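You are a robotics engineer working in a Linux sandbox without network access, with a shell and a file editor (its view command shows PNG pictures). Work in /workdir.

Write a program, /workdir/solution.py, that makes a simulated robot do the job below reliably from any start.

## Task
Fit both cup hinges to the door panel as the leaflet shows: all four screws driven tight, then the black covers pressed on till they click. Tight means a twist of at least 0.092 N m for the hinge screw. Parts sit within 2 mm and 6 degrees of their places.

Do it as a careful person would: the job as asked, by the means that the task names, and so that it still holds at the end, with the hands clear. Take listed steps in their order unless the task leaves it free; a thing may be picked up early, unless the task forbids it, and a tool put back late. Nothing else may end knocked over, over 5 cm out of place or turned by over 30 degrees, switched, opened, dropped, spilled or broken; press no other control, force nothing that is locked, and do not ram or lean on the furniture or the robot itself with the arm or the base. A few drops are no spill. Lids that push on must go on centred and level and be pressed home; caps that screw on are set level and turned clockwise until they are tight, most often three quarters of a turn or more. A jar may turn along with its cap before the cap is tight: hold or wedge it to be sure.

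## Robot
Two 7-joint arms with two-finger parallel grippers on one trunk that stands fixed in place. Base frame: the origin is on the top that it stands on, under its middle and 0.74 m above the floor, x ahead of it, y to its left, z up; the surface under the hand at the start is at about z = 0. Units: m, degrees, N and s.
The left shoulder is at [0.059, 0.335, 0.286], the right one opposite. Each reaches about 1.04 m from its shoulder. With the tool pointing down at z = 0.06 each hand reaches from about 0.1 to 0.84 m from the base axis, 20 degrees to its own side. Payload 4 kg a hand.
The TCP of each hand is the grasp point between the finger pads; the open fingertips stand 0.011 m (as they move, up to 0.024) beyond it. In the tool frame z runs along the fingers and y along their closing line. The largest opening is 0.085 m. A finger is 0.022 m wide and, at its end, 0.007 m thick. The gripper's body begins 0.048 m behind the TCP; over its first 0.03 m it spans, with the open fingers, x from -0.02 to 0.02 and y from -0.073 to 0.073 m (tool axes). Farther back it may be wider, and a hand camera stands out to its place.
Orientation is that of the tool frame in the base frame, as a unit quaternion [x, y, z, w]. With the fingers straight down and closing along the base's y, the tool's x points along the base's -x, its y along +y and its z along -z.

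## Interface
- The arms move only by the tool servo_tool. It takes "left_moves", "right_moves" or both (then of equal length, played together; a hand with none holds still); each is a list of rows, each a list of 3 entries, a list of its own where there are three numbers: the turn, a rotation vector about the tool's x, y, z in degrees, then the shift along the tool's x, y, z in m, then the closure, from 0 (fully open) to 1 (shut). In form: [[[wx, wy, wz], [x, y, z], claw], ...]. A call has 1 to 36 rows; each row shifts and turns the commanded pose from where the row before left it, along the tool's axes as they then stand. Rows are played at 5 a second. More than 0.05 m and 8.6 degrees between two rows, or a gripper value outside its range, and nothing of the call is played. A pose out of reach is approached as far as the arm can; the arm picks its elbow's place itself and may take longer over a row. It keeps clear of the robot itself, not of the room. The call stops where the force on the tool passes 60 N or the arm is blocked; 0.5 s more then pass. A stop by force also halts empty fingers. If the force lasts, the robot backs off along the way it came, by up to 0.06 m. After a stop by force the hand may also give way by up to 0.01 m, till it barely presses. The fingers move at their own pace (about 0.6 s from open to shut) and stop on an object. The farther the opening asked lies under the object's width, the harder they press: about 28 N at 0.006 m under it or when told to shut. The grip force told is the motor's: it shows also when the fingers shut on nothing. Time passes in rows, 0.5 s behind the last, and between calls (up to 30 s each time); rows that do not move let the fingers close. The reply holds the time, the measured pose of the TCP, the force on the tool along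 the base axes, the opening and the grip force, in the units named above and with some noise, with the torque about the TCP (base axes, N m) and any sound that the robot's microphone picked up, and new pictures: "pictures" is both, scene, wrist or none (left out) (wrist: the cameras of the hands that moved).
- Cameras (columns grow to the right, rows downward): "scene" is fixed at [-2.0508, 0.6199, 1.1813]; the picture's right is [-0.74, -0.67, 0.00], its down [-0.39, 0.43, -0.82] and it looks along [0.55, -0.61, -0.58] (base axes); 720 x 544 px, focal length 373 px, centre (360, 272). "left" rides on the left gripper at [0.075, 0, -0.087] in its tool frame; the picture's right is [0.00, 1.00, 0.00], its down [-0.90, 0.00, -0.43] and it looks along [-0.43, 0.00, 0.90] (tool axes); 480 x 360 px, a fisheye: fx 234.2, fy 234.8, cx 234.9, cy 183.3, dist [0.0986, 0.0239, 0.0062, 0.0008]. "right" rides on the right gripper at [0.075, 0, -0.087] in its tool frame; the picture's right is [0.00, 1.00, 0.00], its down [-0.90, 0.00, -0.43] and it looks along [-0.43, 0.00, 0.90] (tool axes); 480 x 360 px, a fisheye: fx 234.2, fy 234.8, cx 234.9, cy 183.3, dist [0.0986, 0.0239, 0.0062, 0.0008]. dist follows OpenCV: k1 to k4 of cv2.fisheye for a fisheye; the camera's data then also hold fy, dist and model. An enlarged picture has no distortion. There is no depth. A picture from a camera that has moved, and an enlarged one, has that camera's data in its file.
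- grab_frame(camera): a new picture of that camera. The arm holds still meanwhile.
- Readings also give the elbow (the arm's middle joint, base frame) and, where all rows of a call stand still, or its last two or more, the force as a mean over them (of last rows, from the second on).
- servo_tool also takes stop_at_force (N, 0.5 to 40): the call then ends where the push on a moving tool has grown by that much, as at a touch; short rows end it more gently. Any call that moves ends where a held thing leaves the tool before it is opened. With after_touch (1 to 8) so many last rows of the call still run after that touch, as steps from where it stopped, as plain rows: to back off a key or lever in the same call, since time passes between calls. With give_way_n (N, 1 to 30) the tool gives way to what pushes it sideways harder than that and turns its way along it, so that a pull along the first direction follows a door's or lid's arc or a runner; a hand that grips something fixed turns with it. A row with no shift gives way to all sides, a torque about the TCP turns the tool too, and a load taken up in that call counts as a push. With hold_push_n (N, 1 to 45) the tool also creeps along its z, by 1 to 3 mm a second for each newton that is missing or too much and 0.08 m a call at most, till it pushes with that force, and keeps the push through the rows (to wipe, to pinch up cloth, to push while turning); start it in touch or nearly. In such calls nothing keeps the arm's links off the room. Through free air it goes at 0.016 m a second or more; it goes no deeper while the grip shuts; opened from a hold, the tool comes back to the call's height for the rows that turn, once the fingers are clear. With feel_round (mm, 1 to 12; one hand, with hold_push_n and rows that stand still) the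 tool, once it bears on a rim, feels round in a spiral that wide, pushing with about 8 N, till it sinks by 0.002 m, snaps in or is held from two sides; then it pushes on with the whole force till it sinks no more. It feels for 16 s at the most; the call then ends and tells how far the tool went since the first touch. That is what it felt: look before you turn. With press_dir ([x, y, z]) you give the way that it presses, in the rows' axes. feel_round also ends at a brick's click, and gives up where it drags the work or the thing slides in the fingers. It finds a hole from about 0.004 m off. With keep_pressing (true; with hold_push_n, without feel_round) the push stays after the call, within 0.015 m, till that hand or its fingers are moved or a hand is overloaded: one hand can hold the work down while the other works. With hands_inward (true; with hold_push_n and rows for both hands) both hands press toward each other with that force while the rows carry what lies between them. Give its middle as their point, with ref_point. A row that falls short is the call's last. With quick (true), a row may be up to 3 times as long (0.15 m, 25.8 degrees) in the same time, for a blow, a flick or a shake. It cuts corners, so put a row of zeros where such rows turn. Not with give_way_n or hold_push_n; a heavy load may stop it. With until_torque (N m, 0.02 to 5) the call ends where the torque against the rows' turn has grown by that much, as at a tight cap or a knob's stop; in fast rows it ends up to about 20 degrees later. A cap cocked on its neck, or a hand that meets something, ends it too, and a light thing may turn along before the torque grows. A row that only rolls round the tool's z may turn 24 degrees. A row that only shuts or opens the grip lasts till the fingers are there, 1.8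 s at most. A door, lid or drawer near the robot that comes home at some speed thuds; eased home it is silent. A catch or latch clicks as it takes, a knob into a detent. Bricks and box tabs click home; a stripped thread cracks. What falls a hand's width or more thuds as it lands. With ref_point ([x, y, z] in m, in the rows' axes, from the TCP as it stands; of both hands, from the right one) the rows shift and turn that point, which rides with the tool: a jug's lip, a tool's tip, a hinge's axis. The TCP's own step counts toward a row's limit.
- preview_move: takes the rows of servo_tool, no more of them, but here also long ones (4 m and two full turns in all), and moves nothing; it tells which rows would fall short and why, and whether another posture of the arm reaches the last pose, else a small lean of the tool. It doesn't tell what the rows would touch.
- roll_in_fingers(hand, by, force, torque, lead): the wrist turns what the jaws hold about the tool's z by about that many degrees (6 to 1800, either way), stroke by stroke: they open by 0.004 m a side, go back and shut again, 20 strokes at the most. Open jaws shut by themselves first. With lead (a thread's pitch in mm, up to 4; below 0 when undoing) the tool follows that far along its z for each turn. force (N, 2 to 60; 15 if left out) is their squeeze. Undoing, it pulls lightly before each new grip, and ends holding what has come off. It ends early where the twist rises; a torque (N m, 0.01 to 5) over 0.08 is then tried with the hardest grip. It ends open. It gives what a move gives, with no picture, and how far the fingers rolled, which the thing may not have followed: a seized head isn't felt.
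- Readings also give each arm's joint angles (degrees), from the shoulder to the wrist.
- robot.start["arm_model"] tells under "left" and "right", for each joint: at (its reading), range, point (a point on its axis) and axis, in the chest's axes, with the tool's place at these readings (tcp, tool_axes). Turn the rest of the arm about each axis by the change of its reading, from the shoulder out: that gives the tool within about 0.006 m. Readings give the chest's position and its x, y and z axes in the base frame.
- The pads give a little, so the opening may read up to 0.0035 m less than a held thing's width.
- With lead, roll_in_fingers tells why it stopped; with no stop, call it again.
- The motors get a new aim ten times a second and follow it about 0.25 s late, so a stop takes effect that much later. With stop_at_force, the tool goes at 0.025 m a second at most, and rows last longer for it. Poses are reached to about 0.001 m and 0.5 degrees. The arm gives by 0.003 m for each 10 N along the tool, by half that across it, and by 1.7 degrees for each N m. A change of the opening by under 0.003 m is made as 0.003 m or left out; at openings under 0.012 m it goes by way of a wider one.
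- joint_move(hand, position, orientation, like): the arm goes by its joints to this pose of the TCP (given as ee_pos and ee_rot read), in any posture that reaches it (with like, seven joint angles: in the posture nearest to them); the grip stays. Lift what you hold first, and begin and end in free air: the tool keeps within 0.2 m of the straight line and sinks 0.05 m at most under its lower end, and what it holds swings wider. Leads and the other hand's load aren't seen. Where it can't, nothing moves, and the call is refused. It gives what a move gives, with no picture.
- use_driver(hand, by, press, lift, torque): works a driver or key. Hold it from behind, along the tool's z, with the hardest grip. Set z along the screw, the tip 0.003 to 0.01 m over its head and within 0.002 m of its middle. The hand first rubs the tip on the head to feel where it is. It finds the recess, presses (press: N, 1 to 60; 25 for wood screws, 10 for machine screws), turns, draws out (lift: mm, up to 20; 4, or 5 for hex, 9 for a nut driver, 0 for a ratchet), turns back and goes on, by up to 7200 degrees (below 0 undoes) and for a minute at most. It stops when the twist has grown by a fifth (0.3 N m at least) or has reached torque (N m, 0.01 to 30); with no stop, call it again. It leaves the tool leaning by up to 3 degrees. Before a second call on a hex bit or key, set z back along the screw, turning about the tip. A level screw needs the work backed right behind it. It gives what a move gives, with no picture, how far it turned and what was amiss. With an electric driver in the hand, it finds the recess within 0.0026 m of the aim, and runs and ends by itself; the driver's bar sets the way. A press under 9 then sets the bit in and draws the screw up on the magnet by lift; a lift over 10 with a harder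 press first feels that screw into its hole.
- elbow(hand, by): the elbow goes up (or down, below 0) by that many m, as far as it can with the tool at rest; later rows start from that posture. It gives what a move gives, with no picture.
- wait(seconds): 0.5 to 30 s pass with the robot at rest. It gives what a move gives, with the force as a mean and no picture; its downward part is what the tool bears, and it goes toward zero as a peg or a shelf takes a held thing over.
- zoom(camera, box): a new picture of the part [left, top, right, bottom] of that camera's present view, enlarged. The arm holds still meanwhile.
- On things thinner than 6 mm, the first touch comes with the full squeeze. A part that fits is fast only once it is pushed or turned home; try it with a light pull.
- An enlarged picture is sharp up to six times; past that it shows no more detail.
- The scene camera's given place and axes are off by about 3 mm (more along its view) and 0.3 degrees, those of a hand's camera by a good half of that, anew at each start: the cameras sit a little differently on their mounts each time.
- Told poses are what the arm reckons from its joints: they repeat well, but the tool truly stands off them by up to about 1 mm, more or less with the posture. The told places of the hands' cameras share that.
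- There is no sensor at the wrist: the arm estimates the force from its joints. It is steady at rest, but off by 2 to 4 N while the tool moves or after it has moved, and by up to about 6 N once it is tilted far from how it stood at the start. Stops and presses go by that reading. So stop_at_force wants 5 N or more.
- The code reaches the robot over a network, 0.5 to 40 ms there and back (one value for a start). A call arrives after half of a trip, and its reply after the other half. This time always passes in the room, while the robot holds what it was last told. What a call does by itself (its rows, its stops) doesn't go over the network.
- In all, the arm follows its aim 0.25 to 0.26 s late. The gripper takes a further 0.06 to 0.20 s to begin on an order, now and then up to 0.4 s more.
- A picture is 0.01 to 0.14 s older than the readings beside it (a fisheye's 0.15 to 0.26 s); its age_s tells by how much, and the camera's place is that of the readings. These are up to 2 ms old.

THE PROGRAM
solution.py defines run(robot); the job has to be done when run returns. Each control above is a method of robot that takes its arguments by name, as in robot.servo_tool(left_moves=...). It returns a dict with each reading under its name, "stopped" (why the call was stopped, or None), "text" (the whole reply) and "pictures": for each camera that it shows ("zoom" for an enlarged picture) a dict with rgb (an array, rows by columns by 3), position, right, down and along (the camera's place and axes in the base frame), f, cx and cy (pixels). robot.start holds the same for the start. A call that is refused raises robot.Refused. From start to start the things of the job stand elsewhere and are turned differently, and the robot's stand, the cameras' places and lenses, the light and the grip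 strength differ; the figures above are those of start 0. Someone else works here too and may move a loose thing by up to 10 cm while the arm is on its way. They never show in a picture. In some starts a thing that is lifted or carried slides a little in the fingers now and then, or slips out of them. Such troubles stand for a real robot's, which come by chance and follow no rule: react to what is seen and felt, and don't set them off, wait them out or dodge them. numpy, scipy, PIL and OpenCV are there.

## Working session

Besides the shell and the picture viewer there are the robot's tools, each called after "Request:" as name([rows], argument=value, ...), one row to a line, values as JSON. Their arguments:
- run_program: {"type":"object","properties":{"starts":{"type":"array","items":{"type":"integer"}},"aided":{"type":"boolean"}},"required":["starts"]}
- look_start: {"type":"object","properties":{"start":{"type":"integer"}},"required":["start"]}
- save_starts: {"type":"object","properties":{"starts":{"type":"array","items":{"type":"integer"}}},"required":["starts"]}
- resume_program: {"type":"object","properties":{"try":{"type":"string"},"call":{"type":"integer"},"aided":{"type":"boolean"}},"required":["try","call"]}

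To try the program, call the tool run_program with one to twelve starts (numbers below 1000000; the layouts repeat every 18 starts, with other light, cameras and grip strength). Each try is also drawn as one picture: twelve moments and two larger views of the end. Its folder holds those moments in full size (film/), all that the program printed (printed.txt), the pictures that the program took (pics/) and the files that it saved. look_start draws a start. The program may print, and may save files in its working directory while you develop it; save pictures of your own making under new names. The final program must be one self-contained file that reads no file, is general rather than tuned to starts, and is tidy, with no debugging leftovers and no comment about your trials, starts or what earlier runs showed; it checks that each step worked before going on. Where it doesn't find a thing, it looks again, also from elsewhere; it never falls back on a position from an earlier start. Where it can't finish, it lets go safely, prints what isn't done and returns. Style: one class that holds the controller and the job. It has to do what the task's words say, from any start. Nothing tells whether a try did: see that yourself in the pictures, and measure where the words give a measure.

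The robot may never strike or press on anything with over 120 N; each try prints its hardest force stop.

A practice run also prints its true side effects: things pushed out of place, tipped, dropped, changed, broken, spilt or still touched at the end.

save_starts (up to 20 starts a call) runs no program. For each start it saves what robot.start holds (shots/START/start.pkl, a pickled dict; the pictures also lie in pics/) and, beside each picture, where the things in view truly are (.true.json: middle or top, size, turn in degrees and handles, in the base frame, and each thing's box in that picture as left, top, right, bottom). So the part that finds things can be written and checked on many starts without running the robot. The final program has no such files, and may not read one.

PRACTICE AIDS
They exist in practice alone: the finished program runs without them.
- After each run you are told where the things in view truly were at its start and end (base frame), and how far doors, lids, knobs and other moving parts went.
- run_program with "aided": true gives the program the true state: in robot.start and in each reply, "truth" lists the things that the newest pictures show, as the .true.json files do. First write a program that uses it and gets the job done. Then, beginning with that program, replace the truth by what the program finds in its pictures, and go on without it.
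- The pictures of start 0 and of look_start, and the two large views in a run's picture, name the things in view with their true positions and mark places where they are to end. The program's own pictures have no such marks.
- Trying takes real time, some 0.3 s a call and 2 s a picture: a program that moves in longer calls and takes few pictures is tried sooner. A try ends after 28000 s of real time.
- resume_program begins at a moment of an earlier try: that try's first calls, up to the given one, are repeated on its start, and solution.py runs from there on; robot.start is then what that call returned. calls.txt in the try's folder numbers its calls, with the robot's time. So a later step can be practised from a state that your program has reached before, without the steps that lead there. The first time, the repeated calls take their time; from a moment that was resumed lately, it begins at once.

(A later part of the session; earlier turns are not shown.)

```bash
cd /workdir && ls && wc -l src/* && cat src/d_match.py
```

```text
build.sh
cov.py
dbg1.py
dbg2.py
dbg3.py
dbg4.py
dbg5.py
dbg6.py
dev
dump.py
ed.py
fake.py
fk.sh
geo.py
kin.py
kin_data.pkl
lay.py
lg.sh
lib.py
lp.py
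mk_tiles.py
mont.py
old
pics
pk.py
res.py
runs
screwfits.pk
shots
show.py
solution.py
src
src_ctx7
src_ctx8
src_ctx9
st1.py
st2.py
st3.py
start0
sv.py
t1.py
t10.py
t11.py
t12.py
t13.py
t14.py
t15.py
t16.py
t17.py
t18.py
t19.py
t2.py
t20.py
t21.py
t22.py
t23.py
t24.py
t25.py
t26.py
t27.py
t28.py
t29.py
t3.py
t30.py
t31.py
t32.py
t33.py
t34.py
t35.py
t4.py
t5.py
t6.py
t7.py
t8.py
t9.py
t_kin.py
tr.py
vw.py
  165 src/a_geometry.py
   36 src/b_camera.py
  170 src/c_shapes.py
  270 src/d_match.py
  190 src/e_room.py
  914 src/f_job.py
 1745 total

# ---------------------------------------------------------------- matching models to pictures

def edge_field(rgb, blur):
    """Per pixel, the doubled direction of the colour gradient as a vector that is about 1 long
    on the crest of any clear edge, whatever its contrast."""
    light = np.log(rgb.astype(np.float32) + 25)
    soft = cv2.GaussianBlur(light, (0, 0), blur) - 0.7 * cv2.GaussianBlur(light, (0, 0), 2 * blur)
    across, along = cv2.Sobel(soft, -1, 1, 0), cv2.Sobel(soft, -1, 0, 1)
    field = np.dstack([(across ** 2 - along ** 2).sum(2), (2 * across * along).sum(2)])
    strength = np.sqrt(np.hypot(field[..., 0], field[..., 1]))
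    reach = 2 * int(np.ceil(1.5 * blur)) + 1
    crest = cv2.dilate(strength, np.ones((reach, reach), np.uint8))
    floor = 1.5 * np.median(strength) + 0.12 / blur
    return field / (crest ** 2 + np.float32(floor ** 2))[..., None]


def edges_of(view, blur):
    if blur not in view.fields:
        view.fields[blur] = edge_field(view.rgb, blur) * (1 - view.blind[..., None])
    return view.fields[blur]


def hidden(points, eye, bodies):
    """Which points lie behind one of the convex bodies, seen from the eye."""
    behind = np.zeros(len(points), bool)
    for faces in bodies:
        outside = points @ faces[:, :3].T + faces[:, 3] + 0.05 * MM
        slope = (eye - points) @ faces[:, :3].T
        crossing = -outside / np.where(np.abs(slope) < 1e-9, 1e-9, slope)
        enter, leave = np.where(slope < 0, crossing, 0).max(1), np.where(slope >= 0, crossing, 1).min(1)
        behind |= np.minimum(leave, 1) > np.maximum(enter, 0)
    return behind


def outline(model, frame, view, others=()):
    """The model's edge points that a view can show; others are (model, frame) in the way."""
    eye = apply(inverse(frame), view.frame[:3, 3])
    first, second = [((eye - model.points) * normal).sum(1) > 0 for normal in model.normals]
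    index = np.flatnonzero((first != second) | (first & model.sharp))
    index = index[~hidden(model.points[index], eye, model.bodies)]
    for other, place in others:
        into = inverse(place) @ frame
        index = index[~hidden(apply(into, model.points[index]), apply(into, eye), other.bodies)]
    return model.points[index], model.steps[index], model.weights[index]


def doubled(steps, weights):
    """What edge_field holds on edges that run along the steps, times their length and weight."""
    x, y = steps[..., 0], steps[..., 1]
    return np.stack([y * y - x * x, -2 * x * y], -1) * (weights / (np.hypot(x, y) + 1e-9))[..., None]


def sample(image, pixels):
    pixels = pixels.astype(np.float32)
    return cv2.remap(image, pixels[..., 0], pixels[..., 1], cv2.INTER_LINEAR)


def in_picture(view, pixels):
    inside = ((pixels > 2) & (pixels < np.array(view.rgb.shape[1::-1]) - 3)).all(-1)
    column, row = np.moveaxis(np.where(inside[..., None], pixels, 0).astype(int), -1, 0)
    return inside & (view.blind[row, column] == 0)


def agreement(model, frame, views, blur, others=(), share=0.7):
    """A function that tells, from 0 to 1, how well the model fits the views near this frame.
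    It counts against the fit if less than the given share of the model is in the pictures."""
    seen, total, whole = [], 0.0, 0.0
    for view in views:
        points, steps, weights = outline(model, frame, view, others)
        pixels = project(view, apply(frame, points))
        wanted = doubled(project(view, apply(frame, points + steps)) - pixels, weights)
        shown, lengths = in_picture(view, pixels), np.linalg.norm(wanted, axis=1)
        total, whole = total + lengths[shown].sum(), whole + lengths.sum()
        if shown.any():
            seen.append((view, points[shown], wanted[shown]))

    def score(at):
        return sum((sample(edges_of(view, blur), project(view, apply(at, points))[None])[0] * wanted).sum()
                   for view, points, wanted in seen) / max(total, share * whole, 1e-9)
    return score


def refine(model, frame, views, freedom='xyZ', axes=np.eye(4), others=(), blurs=(3, 1.5), share=0.7):
    """Slides and turns the model till it fits best. Small letters of freedom shift it along the
    given axes, capitals turn it about them. Gives the frame and the agreement."""
    radius = np.linalg.norm(model.points - model.middle, axis=1).max()
    pixel = np.linalg.norm(apply(frame, model.middle) - views[0].frame[:3, 3]) / views[0].focus[0]
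    twists = np.eye(6)[['xyzXYZ'.index(letter) for letter in freedom]].reshape(-1, 2, 3)
    twists = twists @ axes[:3, :3].T * [[pixel], [1.5 * pixel / radius]]

    def moved(amounts):
        shift, turn = np.tensordot(amounts, twists, 1)
        step = np.eye(4)
        step[:3, :3] = cv2.Rodrigues(turn)[0]
        step[:3, 3] = shift + pivot - step[:3, :3] @ pivot
        return step @ frame

    for blur in blurs:
        score, pivot = agreement(model, frame, views, blur, others, share), apply(frame, model.middle)
        simplex = np.vstack([np.zeros(len(twists)), np.eye(len(twists)) * blur])
        best = optimize.minimize(lambda amounts: -score(moved(amounts)), simplex[0], method='Nelder-Mead',
                                 options=dict(initial_simplex=simplex, xatol=0.1 * blur, fatol=1e-3))
        frame = moved(best.x)
    return frame, -best.fun


def flatten(view, plane, reach, step):
    """The view as a square map of the plane round its origin, and where it has no picture."""
    count = int(reach / step)
    x, y = np.meshgrid(*[np.arange(-count, count + 1) * step] * 2)
    pixels = project(view, apply(plane, np.dstack([x, y, 0 * x])))
    shrink = np.linalg.norm(pixels[count, count + 1] - pixels[count, count])
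    rgb = cv2.GaussianBlur(view.rgb, (0, 0), 0.4 * shrink) if shrink > 1.5 else view.rgb
    return sample(rgb, pixels), ~in_picture(view, pixels)


def scan(model, frames, view, plane, reach, step, count):
    """Slides the model, in each of the frames, over the plane by up to reach.
    Gives the best few frames."""
    into = inverse(plane)
    eye = apply(into, view.frame[:3, 3])

    def cast(points):
        return (eye + (points - eye) * (eye[2] / (eye[2] - points[:, 2:])))[:, :2] / step

    stencils = []
    for frame in frames:
        points, steps, weights = outline(model, frame, view)
        spots = cast(apply(into @ frame, points))
        stencils.append((spots, doubled(cast(apply(into @ frame, points + steps)) - spots, weights)))
    size = int(max(np.abs(spots).max(initial=0) for spots, _ in stencils)) + 2
    rgb, blank = flatten(view, plane, reach + size * step, step)
    field = edge_field(rgb, 1.2)
    field[ndimage.binary_dilation(blank, iterations=4)] = 0
    scores = []
    for spots, wanted in stencils:
        stencil = np.zeros((2 * size + 1, 2 * size + 1, 2), np.float32)
        column, row = (np.rint(spots).astype(int) + size).T
        np.add.at(stencil, (row, column), wanted / (np.linalg.norm(wanted, axis=1).sum() + 1e-9))
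        scores.append(cv2.matchTemplate(field, stencil, cv2.TM_CCORR))
    scores = np.array(scores)
    crests = np.argwhere(scores == ndimage.maximum_filter(scores, (5, 9, 9), mode=('wrap', 'nearest', 'nearest')))
    crests = crests[np.argsort(-scores[tuple(crests.T)])[:count]]
    half = scores.shape[1] // 2
    return [shifted(frames[k], plane[:3, :2] @ [column - half, row - half] * step) for k, row, column in crests]


def best_fit(fits):
    return max(fits, key=lambda fit: fit[1], default=(None, 0.0))


def best_guess(model, guesses, views, freedom, blurs=(3, 1.5), **options):
    """Refines the model from those few of the guessed frames in which it fits best."""
    ranked = []
    for _, group in groupby(guesses, lambda guess: guess[:3, :3].tobytes()):
        frames = list(group)
        score = agreement(model, frames[len(frames) // 2], views, blurs[0], options.get('others', ()), 0)
        ranked += [(score(frame), frame) for frame in frames]
    ranked.sort(key=lambda pair: -pair[0])
    return best_fit(refine(model, frame, views, freedom, blurs=blurs, **options) for _, frame in ranked[:5])


def footing(model, frame):
    """The frame on its support under a thing at rest."""
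    return frame @ inverse(model.rest)


def sightings(model, point, yaw, view, reach, step, count):
    """Frames in which the model, at rest near a point of its support, might be what the view shows."""
    frames = [placed(point, yaw + turn) @ model.rest for turn in model.turns]
    return scan(getattr(model, 'coarse', model), frames, view, placed(point + UP * model.level), reach, step, count)


def match(model, frame, view, reach):
    """The best frame, and its agreement, of a model that is slid and turned on its support."""
    ground = footing(model, frame)
    guesses = sightings(model, ground[:3, 3], heading(ground[:3, 0]), view, reach, model.grain, 6)
    return best_fit(refine(model, guess, [view], blurs=(2.5, 1.5), share=model.share) for guess in guesses)


def match_askew(model, frame, view):
    """Like match, but the thing may turn out to lie tilted or higher, on something else."""
    flat, score = match(model, frame, view, 0.017)
    sight = view.frame[:3, 3] - apply(flat, model.middle)
    askew = best_fit(refine(model, shifted(flat, sight * rise / sight[2]), [view], 'xyzXYZ', blurs=(5, 3, 1.5))
                     for rise in (-0.012, 0, 0.012))
    return askew if askew[1] > 1.2 * score else (flat, score)


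def same_place(model, frame, other, place):
    """Whether two sightings are too near each other to be of two things."""
    return np.linalg.norm((apply(place, other.middle) - apply(frame, model.middle))[:2]) < 0.44 * model.size


def joined(parts, middle, reach):
    """One model of the edges that several (model, frame) have within reach of a middle."""
    points, steps, first, second, sharp, weights = [np.concatenate(column) for column in zip(*[
        (apply(frame, model.points), *[vectors @ frame[:3, :3].T for vectors in (model.steps, *model.normals)],
         model.sharp, model.weights) for model, frame in parts])]
    near = np.linalg.norm((points - middle) * [1, 1, 2], axis=1) < reach
    return Item(points=points[near], steps=steps[near], normals=(first[near], second[near]), sharp=sharp[near],
                weights=weights[near], middle=middle,
                bodies=[faces @ inverse(frame) for model, frame in parts for faces in model.bodies])


def grid(reach, step):
    """Shifts by up to reach, which is given for x, y and z."""
    return np.array(list(product(*[np.arange(-int(limit / step), limit / step + 0.1) * step for limit in reach])))


def sweep(model, frames, views, reach):
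    """Slides a wire model over the table in all views at once. Gives its best frame and agreement."""
    shifts, fits = grid(reach, 4 * MM), []
    for frame in frames:
        points, found, total = shifts[:, None] + apply(frame, model.points), 0.0, 0.0
        for view in views:
            pixels = project(view, points)
            steps = project(view, points + model.steps @ frame[:3, :3].T) - pixels
            shown = in_picture(view, pixels)
            found = found + (sample(edges_of(view, 1.5), pixels) * unit(doubled(steps, shown))).sum((1, 2))
            total = total + shown.sum(1)
        scores = found / (total + 0.2 * total.max() + 1)
        fits.append((shifted(frame, shifts[scores.argmax()]), scores.max()))
    return best_fit(fits)


def orange_handle(frame, views, reach):
    """The frame near a given one in which the driver's handle covers most orange, and how much."""
    shifts = grid((reach, reach, 0), 4 * MM)
    inside = np.vstack([at_height(rectangle(38, 38), z) for z in range(118, 220, 20)])
    points, found, total = shifts[:, None] + apply(frame, inside), 0.0, 0.0
    for view in views:
        red, green, blue = view.rgb.astype(np.float32).transpose(2, 0, 1) + 10
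        orange = ((red > 1.6 * green) & (red > 2.4 * blue) & (red > 90)).astype(np.float32)
        pixels = project(view, points)
        found = found + sample(cv2.blur(orange, (5, 5)), pixels).sum(1)
        total = total + in_picture(view, pixels).sum(1)
    scores = found / (total + len(inside))
    return shifted(frame, shifts[scores.argmax()]), scores.max()


def glitter(view, frame):
    """How much more detail there is inside a screw than in the rest of the picture."""
    soft = cv2.GaussianBlur(np.log(view.rgb.astype(np.float32).mean(2) + 25), (0, 0), 1)
    detail = np.hypot(cv2.Sobel(soft, -1, 1, 0), cv2.Sobel(soft, -1, 0, 1))
    inside = np.vstack([at_height(circle(2, corners=4), z) for z in np.arange(-13, 1, 0.25)])
    return np.median(sample(detail, project(view, apply(frame, inside))[None])) - np.median(detail)


def leaning_screw(model, mouth, view):
    """The frame and agreement of a screw that leans with its tip in the mouth of a hole.
    Seen end on, it can't be told from the hole itself."""
    frame, _ = match(model, placed(mouth - UP * model.sunk) @ model.rest, view, 4 * MM)
    frame, score = refine(SCREW, frame, [view], 'xyXY', share=1)
    side_on = unit(view.frame[:3, 3] - frame[:3, 3]) @ frame[:3, 2] < 0.88
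    return frame, score * side_on * (glitter(view, frame) > 0.1)


def specks(view, centre, reach, step=0.5 * MM):
    """Places of a screw's size that have detail in all directions, as (point, strength)."""
    rgb, blank = flatten(view, placed(centre), reach, step)
    light = np.log(cv2.GaussianBlur(rgb, (0, 0), 0.7) + np.float32(25)).mean(2)
    detail = np.sqrt(np.maximum(cv2.cornerMinEigenVal(light, 5), 0))
    detail = cv2.morphologyEx(detail, cv2.MORPH_OPEN, cv2.getStructuringElement(cv2.MORPH_ELLIPSE, (7, 7)))
    strength = 4 * cv2.GaussianBlur(detail, (0, 0), 5)
    crests = (strength == ndimage.maximum_filter(strength, 25)) & (strength > 0.07)
    crests &= ~ndimage.maximum_filter(blank, int(20 * MM / step), mode='constant', cval=True)
    return [(centre + np.append(crest[::-1] - len(blank) // 2, 0) * step, strength[tuple(crest)])
            for crest in np.argwhere(crests)]
```

```bash
cd /workdir && sed -n 1,420p src/f_job.py
```

```text
# ---------------------------------------------------------------- the robot at its job

class HingeFitter:
    """One hand works at a time while the other is parked. A step whose check fails is a setback;
    it is then begun again from a new look, with other choices."""

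    def __init__(self, robot):
        self.robot, self.state, self.sounds = robot, robot.start, ''
        self.arms = {hand: arm_model(robot.start, hand) for hand in HANDS}
        for arm, other in zip(self.arms.values(), reversed(self.arms.values())):
            arm.fence = boxes_of([Item(model=UPPER_ARM, frame=placed(other.shoulder * [1, 1, 0]))])
        self.lens = {hand: as_view(robot.start['pictures'][hand], np.eye(4)) for hand in HANDS}
        self.mount = {hand: inverse(self.tool(hand)) @ told_camera(robot.start['pictures'][hand]) for hand in HANDS}
        self.claw = {hand: 0.0 for hand in HANDS}
        self.hand, self.awake, self.parked, self.load = HANDS[0], False, False, None
        self.things, self.missed_at, self.mirages, self.dead_ends = [], [], [], []
        self.stand = self.add(STAND, np.eye(4))
        self.wall = self.add(WALL, placed((0.565, 0, 0)))
        self.unseen = self.add(UNSEEN, placed((0, 1.2, 0)))
        self.panel = self.driver = self.block = None
        self.cups = [Item(name=f'the {side} hinge', seat=placed((x * MM, y * MM, CUP_FLOOR)), hinge=None, cover=None,
                          presses=0) for side, (x, y) in zip(('right', 'left'), CUPS)]
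        self.holes = [Item(name=f'the {side} screw of {cup.name}', cup=cup, y=y, screw=None,
                           tried=False, driven=False, tight=False)
                      for cup in self.cups for side, y in zip(('right', 'left'), HOLES_Y)]
        self.setbacks, self.dice = 0, np.random.default_rng(0)

    # ------------------------------------------------------------ readings and what is known

    def call(self, name, **arguments):
        try:
            reply = getattr(self.robot, name)(**arguments)
        except self.robot.Refused as refusal:
            raise Trouble(f'{name} was refused: {refusal}')
        if 'left_ee_pos' in reply:
            self.state = reply
        self.sounds += str(reply.get('heard') or '')
        return reply

    def reading(self, name, hand=None):
        return np.array(self.state[f'{hand or self.hand}_{name}'])

    def late(self):
        return self.state['time'] > TIME_LIMIT

    def tool(self, hand=None):
        frame = placed(self.reading('ee_pos', hand))
        frame[:3, :3] = Rotation.from_quat(self.reading('ee_rot', hand)).as_matrix()
        return frame

    def joints(self, hand=None):
        return np.radians(self.reading('joint angles', hand))

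    def add(self, model, frame, score=1.0, certain=True):
        """Notes a thing. Its seat is its frame on the panel once it is fitted there."""
        self.things.append(Item(model=model, frame=frame, score=score, certain=certain, seat=None,
                                examined=False, moves=0, misses=0))
        return self.things[-1]

    def miss(self, thing, point):
        """Forgets a thing, which is to be looked for round a point."""
        self.things.remove(thing)
        self.missed_at.append(point[:2])

    def loose(self, model):
        return [thing for thing in self.things if thing.model.name == model.name and thing.seat is None]

    def fitted(self):
        return [thing for thing in self.things if thing.seat is not None]

    def fix(self, thing, seat):
        thing.frame, thing.seat = self.panel.frame @ seat, seat

    def move_panel(self, frame):
        self.panel.frame = frame
        for thing in self.fitted():
            self.fix(thing, thing.seat)

    def move_block(self, frame):
        self.block.frame, self.driver.frame = frame, frame @ DRIVER.rest

    @staticmethod
    def flange(cup, y=0.0):
        """The frame on the panel's face under a point of a hinge's flange."""
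        return cup.seat @ placed((FLANGE_X * MM, y * MM, PANEL_TOP - CUP_FLOOR))

    def mouth(self, hole):
        return (self.panel.frame @ self.flange(hole.cup, hole.y))[:3, 3]

    def obstacles(self, *spared):
        """The boxes of all that stands about, but for faint sightings."""
        spared += (self.load.thing,) if self.load else ()
        return boxes_of(thing for thing in self.things if thing not in spared and thing.certain)

    def screens(self, *spared):
        """The boxes of what is tall enough to hide a part from a camera."""
        tall = (HINGE, DRIVER, BLOCK, RACK, LEAFLET, STAND)
        return boxes_of(thing for thing in self.things if thing.model in tall and thing not in spared)

    def spheres(self, hand):
        """The room that a hand takes as it is now."""
        spheres = hand_spheres(min(self.reading('opening', hand), 0.085))
        if self.load and hand == self.hand:
            return np.vstack([spheres, load_spheres(self.load.thing.model, self.load.hold)])
        return spheres

    def pads(self):
        return [(fingers(round(self.reading('opening') / MM)), self.tool())]

    def in_hand(self):
        return [(self.load.thing.model, self.tool() @ self.load.hold)] if self.load else []

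    # ------------------------------------------------------------ moving

    def rows(self, frames):
        steps = [inverse(first) @ second for first, second in zip([self.tool(), *frames], frames)]
        return [[Rotation.from_matrix(step[:3, :3]).as_rotvec(degrees=True).tolist(), step[:3, 3].tolist(),
                 self.claw[self.hand]] for step in steps]

    def play(self, frames, **options):
        """Takes the tool through frames and lets it come to rest. Tells whether a wanted touch
        ended the move."""
        rows, stopped = self.rows([*frames, frames[-1], frames[-1]]), None
        while rows and not stopped:
            stopped = self.call('servo_tool', **{f'{self.hand}_moves': rows[:36]}, **options)['stopped']
            rows = rows[36:]
        if stopped:
            self.call('wait', seconds=0.6)
        if self.load and self.reading('opening') < self.load.grasp.width - 4 * MM:
            thing, self.load = self.load.thing, None
            self.miss(thing, self.tool()[:3, 3])
            raise Trouble(f'the {thing.model.name} slipped out of the fingers')
        if stopped and not self.load and 'left the tool' in stopped:
            return self.slide(frames[-1], 6 * MM, **options)  # it was only something that the fingertips pressed on
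        if stopped and not options:
            raise Trouble(f'a move was stopped: {stopped}')
        return bool(stopped)

    def slide(self, frame, step=0.02, **options):
        return self.play(between(self.tool(), frame, step), **options)

    def rise(self, height, step=0.015):
        self.slide(shifted(self.tool(), UP * height), step)

    def feel(self, height, force=8, step=4 * MM):
        """Goes straight up or down until it touches or has come that far. Tells whether it touched."""
        return self.slide(shifted(self.tool(), UP * height), step, stop_at_force=force)

    def settle(self, frame, point, tolerance):
        """Goes to a frame and corrects until a point of the tool is where that frame puts it."""
        self.slide(frame, 0.012)
        for _ in range(10):
            error = apply(frame, point) - apply(self.tool(), point)
            if np.linalg.norm(error * [1, 1, 0.3]) < tolerance:
                break
            self.slide(shifted(self.tool(), 0.6 * error))

    def grip(self, opening):
        claw = float(np.clip(1 - opening / 0.085, 0, 1))
        if claw != self.claw[self.hand]:
            self.claw[self.hand] = claw
            self.play([self.tool()])

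    def would_fall_short(self, frames):
        rows = self.rows([*frames[5:-1:len(frames) // 36 + 1], frames[-1]])
        return f'{self.hand} hand would fall short' in self.call('preview_move', **{f'{self.hand}_moves': rows})

    def travel(self, goal):
        """Takes the hand to a frame by a way that is clear."""
        way = route(self.arms[self.hand], self.joints(), self.tool(), goal, self.spheres(self.hand), self.obstacles())
        if way and not self.would_fall_short(way.frames):
            self.parked = False
            for leg in (way.frames[5:6], way.frames[6:-5], [goal]):
                corners = [self.tool(), *leg]
                if not alike(corners[0], corners[-1], 3 * MM, 2):
                    self.play([frame for a, b in zip(corners, corners[1:]) for frame in between(a, b, 0.035, 8)])
        if not alike(self.tool(), goal, 8 * MM, 4):
            self.dead_ends.append(goal)
            raise Trouble('the arm has no clear way to its goal')

    def raise_elbow(self):
        """Undoes the sideways drift of the elbow that long moves leave behind."""
        shoulder_bend, swivel = np.degrees(self.joints()[1:3])
        if 30 < abs(swivel) and (shoulder_bend > 0 or abs(swivel) < 60):
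            self.call('elbow', hand=self.hand, by=0.2)

    def park(self):
        """Takes the hand up and aside, and leaves the arm in its plain posture."""
        if self.parked:
            return
        shoulder, bearing = self.arms[self.hand].shoulder * [1, 1, 0], 55 * SIDE[self.hand]
        frame = tool_frames([*shoulder + 0.36 * direction(bearing) + 0.35 * UP, bearing + 180, 0])
        try:
            self.travel(frame)
            self.raise_elbow()
        except Trouble:
            self.feel(0.36 - self.tool()[2, 3], 15, 0.03)
            outward = (self.tool()[:3, 3] - shoulder) * [1, 1, 0]
            self.slide(shifted(self.tool(), 0.3 * unit(outward) - outward), 0.03)
        if not alike(self.tool(), frame, 0.02, 5) or np.abs(self.joints()[[2, 4]]).max() > 0.6:
            self.call('joint_move', hand=self.hand, position=frame[:3, 3].tolist(), like=[-bearing, 10, 0, 90, 0, 80, 0],
                      orientation=Rotation.from_matrix(frame[:3, :3]).as_quat().tolist())
        self.parked = True

    def use(self, hand):
        if hand != self.hand:
            self.park()
            self.hand = hand

    def choose(self, options):
        """The cheapest option whose hand can go through all its stops. An option has a hand, a cost
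        and stops (frame, spheres, boxes). After setbacks the costs are shaken, to try other ways."""
        best, ways, found = None, {}, 0
        for option in options:
            option.total = option.cost + (option.hand != self.hand) * 0.4 + self.dice.random() * min(self.setbacks, 4) * 0.3
        for option in sorted(options, key=lambda option: option.total):
            if found >= 4 or len(ways) > 80 or best and option.total > best.total - 0.3:
                break
            joints, frame, key = self.joints(option.hand), self.tool(option.hand), option.hand.encode()
            for goal, spheres, boxes in option.stops:
                key += goal.tobytes()
                if key not in ways:
                    ways[key] = route(self.arms[option.hand], joints, frame, goal, spheres, boxes)
                if ways[key] is None:
                    break
                option.total += ways[key].cost + 3 * sum(alike(goal, end, 0.015, 8) for end in self.dead_ends)
                joints, frame = ways[key].joints, goal
            else:
                found += 1
                best = option if best is None or option.total < best.total else best
        return best

    def plan(self, options):
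        """Chooses among options; if none can be reached, again from a better posture."""
        if not self.load:
            self.raise_elbow()
        option = self.choose(options)
        if options and not option:
            self.raise_elbow() if self.load else self.park()
            option = self.choose(options)
        return option

    # ------------------------------------------------------------ seeing

    def camera(self):
        return self.tool() @ self.mount[self.hand]

    def overview(self):
        """The upper part of the hand camera's picture, where the fingers are not in the way."""
        picture = self.call('grab_frame', camera=self.hand)['pictures'][self.hand]
        return as_view({**picture, 'rgb': picture['rgb'][:205]}, self.camera(), self.in_hand())

    def closeup(self, point, size, in_front=None):
        """An enlarged picture that reaches by size to all sides of a point."""
        local, lens = apply(inverse(self.camera()), point), self.lens[self.hand]
        pixels = lens_pixels(lens, (local[:2] + circle(2 * size, corners=4)) / local[2])
        corners = np.clip([pixels.min(0), pixels.max(0)], 0, lens.rgb.shape[1::-1])
        picture = self.call('zoom', camera=self.hand, box=[int(value) for value in corners.flat])['pictures']['zoom']
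        return as_view(picture, self.camera(), self.pads() + self.in_hand() if in_front is None else in_front)

    def calibrate(self):
        """Finds how far the camera sits off its told place, from where it shows the open pads."""
        for _ in range(4):
            tool, model = self.tool(), fingers(round(self.reading('opening') / MM, 1))
            views = [self.closeup(apply(tool, (0.011, side * 0.0455, -0.007)), 0.02, ()) for side in (-1, 1)]
            shifts = (grid((8, 8, 8), 1) * [1, 0.7, 1.4] * MM) @ tool[:3, :3].T
            frame, score = best_guess(model, shifted(tool, shifts), views, 'xyz', (5, 2, 1), axes=tool)
            if score > 0.2:
                self.mount[self.hand] = inverse(frame) @ self.camera()
                return
            self.slide(turned(tool, 20 * SIDE[self.hand]))  # for another light and background

    def look_at(self, point, distances, slant, yaws, leans=(0, 12, -12, 25, -25, 40)):
        """Brings a camera to one of the distances from a point, which it then sees at a slant
        from the fingers' direction. Of the leans of its sight line, small ones are preferred."""
        ray, options, boxes = np.array([-np.sin(np.radians(slant)), 0, np.cos(np.radians(slant))]), [], self.obstacles()
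        sights, screens = list(product(distances, yaws, leans)), self.screens()
        for hand in (self.hand,) if self.load else HANDS:
            eye, spheres = self.mount[hand][:3, 3], self.spheres(hand)
            frames = np.array([tool_frames([*point, yaw, slant + lean]) @ placed(-eye - distance * ray)
                               for distance, yaw, lean in sights])
            costs = strain(self.arms[hand], frames[:, None], spheres + [0, 0, 0, 0.015], boxes)
            options += [Item(hand=hand, stops=[(frame, spheres, boxes)],
                             cost=cost + (lean / 20) ** 2 + 3 * (distance / distances[0] - 1)
                             + 3 * screened(point + UP * 5 * MM, apply(frame, eye), screens, 2 * MM))
                        for frame, cost, (distance, _, lean) in zip(frames, costs, sights) if cost < np.inf]
        option = self.plan(options)
        if option is None:
            raise Trouble('no camera can be brought over the place')
        self.use(option.hand)
        self.travel(option.stops[0][0])

    def look_over(self, point):
        self.look_at(np.array([*point[:2], 0]), (0.41, 0.46, 0.58), 8, range(0, 360, 90))
        if not self.load:
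            self.grip(0.085)
        return self.overview()

    def find(self, model, spots, level, step, sure):
        """Looks down on one spot after another until a large thing shows. Gives its frame and the views."""
        views = []
        for spot in spots:
            views.append(self.look_over(spot))
            centre = np.array([*spot[:2], 0])
            guesses = scan(model, [placed(centre, yaw) for yaw in range(-60, 61, 4)], views[-1],
                           placed(centre + UP * level), 0.25, step, 4)
            frame, score = best_fit(refine(model, guess, views[-1:], blurs=(2, 1)) for guess in guesses)
            if score > sure:
                return frame, views
        raise Trouble(f'the {model.name} was not found')

    def find_panel(self, spots):
        frame, views = self.find(PANEL, spots, PANEL_TOP, 3 * MM, 0.38)
        self.panel = self.panel or self.add(PANEL, frame)
        self.move_panel(frame)
        return views

    def find_furnishings(self, views):
        """Finds what stands round the panel, and frees the room that was unseen until then."""
        centre = self.panel.frame[:3, 3]
        leaflets = [placed(centre + (0.17, 0, 0), yaw, 36.2) for yaw in (-4, 0, 4)]
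        fits = {LEAFLET: sweep(LEAFLET, leaflets, views, (0.1, 0.15, 0)),
                RACK: sweep(RACK, [placed(centre + (0.03, -0.43, 0))], views, (0.12, 0.12, 0)),
                SCREW_BLOCK: sweep(SCREW_BLOCK, [placed(centre - (0.19, 0, 0))], views, (0.07, 0.12, 0)),
                DRIVER: orange_handle(placed(centre + (0.05, 0.22, 0)) @ DRIVER.rest, views, 0.15)}
        if min(score for _, score in fits.values()) < 0.11:
            raise Trouble('not all that stands round the panel was found')
        things = {model: self.add(model, frame) for model, (frame, _) in fits.items()}
        self.driver = things[DRIVER]
        self.block = self.add(BLOCK, footing(DRIVER, self.driver.frame))
        both = joined([(BLOCK, np.eye(4)), (DRIVER, DRIVER.rest)], UP * 0.1, 1)
        self.move_block(best_guess(both, shifted(self.block.frame, grid((0.02, 0.02, 0), 2 * MM)), views, 'xy', (2, 1), share=0)[0])
        self.add(HAND_TOOLS, self.block.frame)
        self.wall.frame = placed((things[LEAFLET].frame[0, 3] + 0.19, 0, 0))
        self.unseen.frame = placed((0, things[RACK].frame[1, 3] - 0.1, 0))

    def tiles(self, point):
        """Enlarged pictures that cover the table round a point, with their middles."""
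        centres = [np.array([*point[:2] + shift, 0]) for shift in (*rectangle(0.16, 0.16), np.zeros(2))]
        return [(self.closeup(centre, 0.105), centre) for centre in centres]

    def supports(self, model, point, eye, doubt=0.0):
        """Where a part may rest, on a cover, the panel or the table, that is seen at a point."""
        def foot(height):
            return eye + (point - eye) * (eye[2] - height - model.level) / (eye[2] - point[2]) - UP * model.level

        feet = []
        for thing in self.loose(COVER) * (model is SCREW) + [self.panel]:
            corner = thing.model.boxes[0][1]
            spot = foot(thing.frame[2, 3] + corner[2])
            outside = (np.abs(apply(inverse(thing.frame), spot)) - corner)[:2].max()
            feet += [spot] * bool(outside <= doubt)
            if outside <= -doubt:
                return feet
        return feet + [foot(0)]

    def on_rim(self, point, margin):
        """Whether a point is at an edge of the panel or at one of its cups."""
        local = apply(inverse(self.panel.frame), point)[:2]
        return (abs((np.abs(local) - PANEL.boxes[0][1][:2]).max()) < margin
                or min(np.linalg.norm(local - cup.seat[:2, 3]) for cup in self.cups) < 0.026 + margin)

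    def in_bore(self, point):
        """Whether a point is over one of the panel's cups or holes."""
        bores = [((self.panel.frame @ cup.seat)[:3, 3], 0.02) for cup in self.cups]
        bores += [(self.mouth(hole), 4.5 * MM) for hole in self.holes]
        return any(np.linalg.norm((point - centre)[:2]) < radius for centre, radius in bores)

    def twins(self, model, frame):
        """The known loose parts of a kind that are where the frame puts one."""
        return [thing for thing in self.loose(model) if same_place(model, frame, thing.model, thing.frame)]

    def note(self, model, frame, score, doubtful, eye, screens, margin):
        """Keeps a sighting of a loose part, unless something known stands there."""
        point = footing(model, frame)[:3, 3] + UP * model.level
        if screened(point, eye, boxes_of(screens), margin) or not -0.07 < point[0] < self.wall.frame[0, 3]:
            return
        score *= 0.6 ** (doubtful + sum(kind is model and same_place(model, frame, kind, place) for kind, place in self.mirages))
        certain, twins = score > 0.14 and not (doubtful and model is SCREW), self.twins(model, frame)
        if not twins:
            self.add(model, frame, score, certain)
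        elif score > twins[0].score:
            vars(twins[0]).update(model=model, frame=frame, score=score, certain=certain)

    def find_parts(self, tiles, hinges):
        """Notes the hinges, of the given models, and the covers and screws that the tiles show."""
        screens = [thing for thing in self.things if thing is not self.panel
                   and not any(thing in self.loose(model) for model in (HINGE, COVER, SCREW))]
        for models in (hinges, [COVER]):
            wanted = 2 - sum(thing.model is models[0] for thing in self.fitted())
            for model, (view, centre) in product(models * (wanted > 0), tiles):
                eye = view.frame[:3, 3]
                for guess in sightings(model, centre, 0, view, 0.1, MM, 5):
                    point = footing(model, guess)[:3, 3]
                    guess = shifted(guess, self.supports(model, point + UP * model.level, eye)[0] - point)
                    frame, score = refine(model, guess, [view], blurs=(2, 1), share=1)
                    if score > 0.24:
                        self.note(model, frame, score, self.on_rim(footing(model, frame)[:3, 3], 0.01), eye, screens, -2 * MM)
            for thing in sorted(self.loose(models[0]), key=lambda thing: -thing.score)[wanted:]:
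                self.things.remove(thing)
            screens += self.loose(HINGE)
        for view, centre in tiles:
            eye = view.frame[:3, 3]
            for point, strength in specks(view, centre + UP * SCREW.level, 0.12):
                foot = self.supports(SCREW, point, eye)[0]
                doubtful = self.on_rim(foot, 0.01) or screened(point, eye, boxes_of(self.loose(COVER)), 4 * MM)
                if not self.in_bore(foot):
                    self.note(SCREW, placed(foot) @ SCREW.rest, strength, doubtful, eye, screens, 2 * MM)

    def survey_spots(self):
        y, shake = self.panel.frame[1, 3], self.dice.uniform(-0.02, 0.02, 2) * min(self.setbacks, 2)
        return [shake + spot for spot in ((0.42, y + 0.11), (0.12, y + 0.11), (0.12, y - 0.21), (0.42, y - 0.21))]

    def survey(self):
        views, tiles = self.find_panel([(0.36, y) for y in (0.15, 0.5, -0.2, 0.7, -0.5)]), []
        x, y = self.panel.frame[:2, 3]
        views.append(self.look_over((min(x + 0.05, 0.42), y + 0.24)))
        for spot in self.survey_spots():
```

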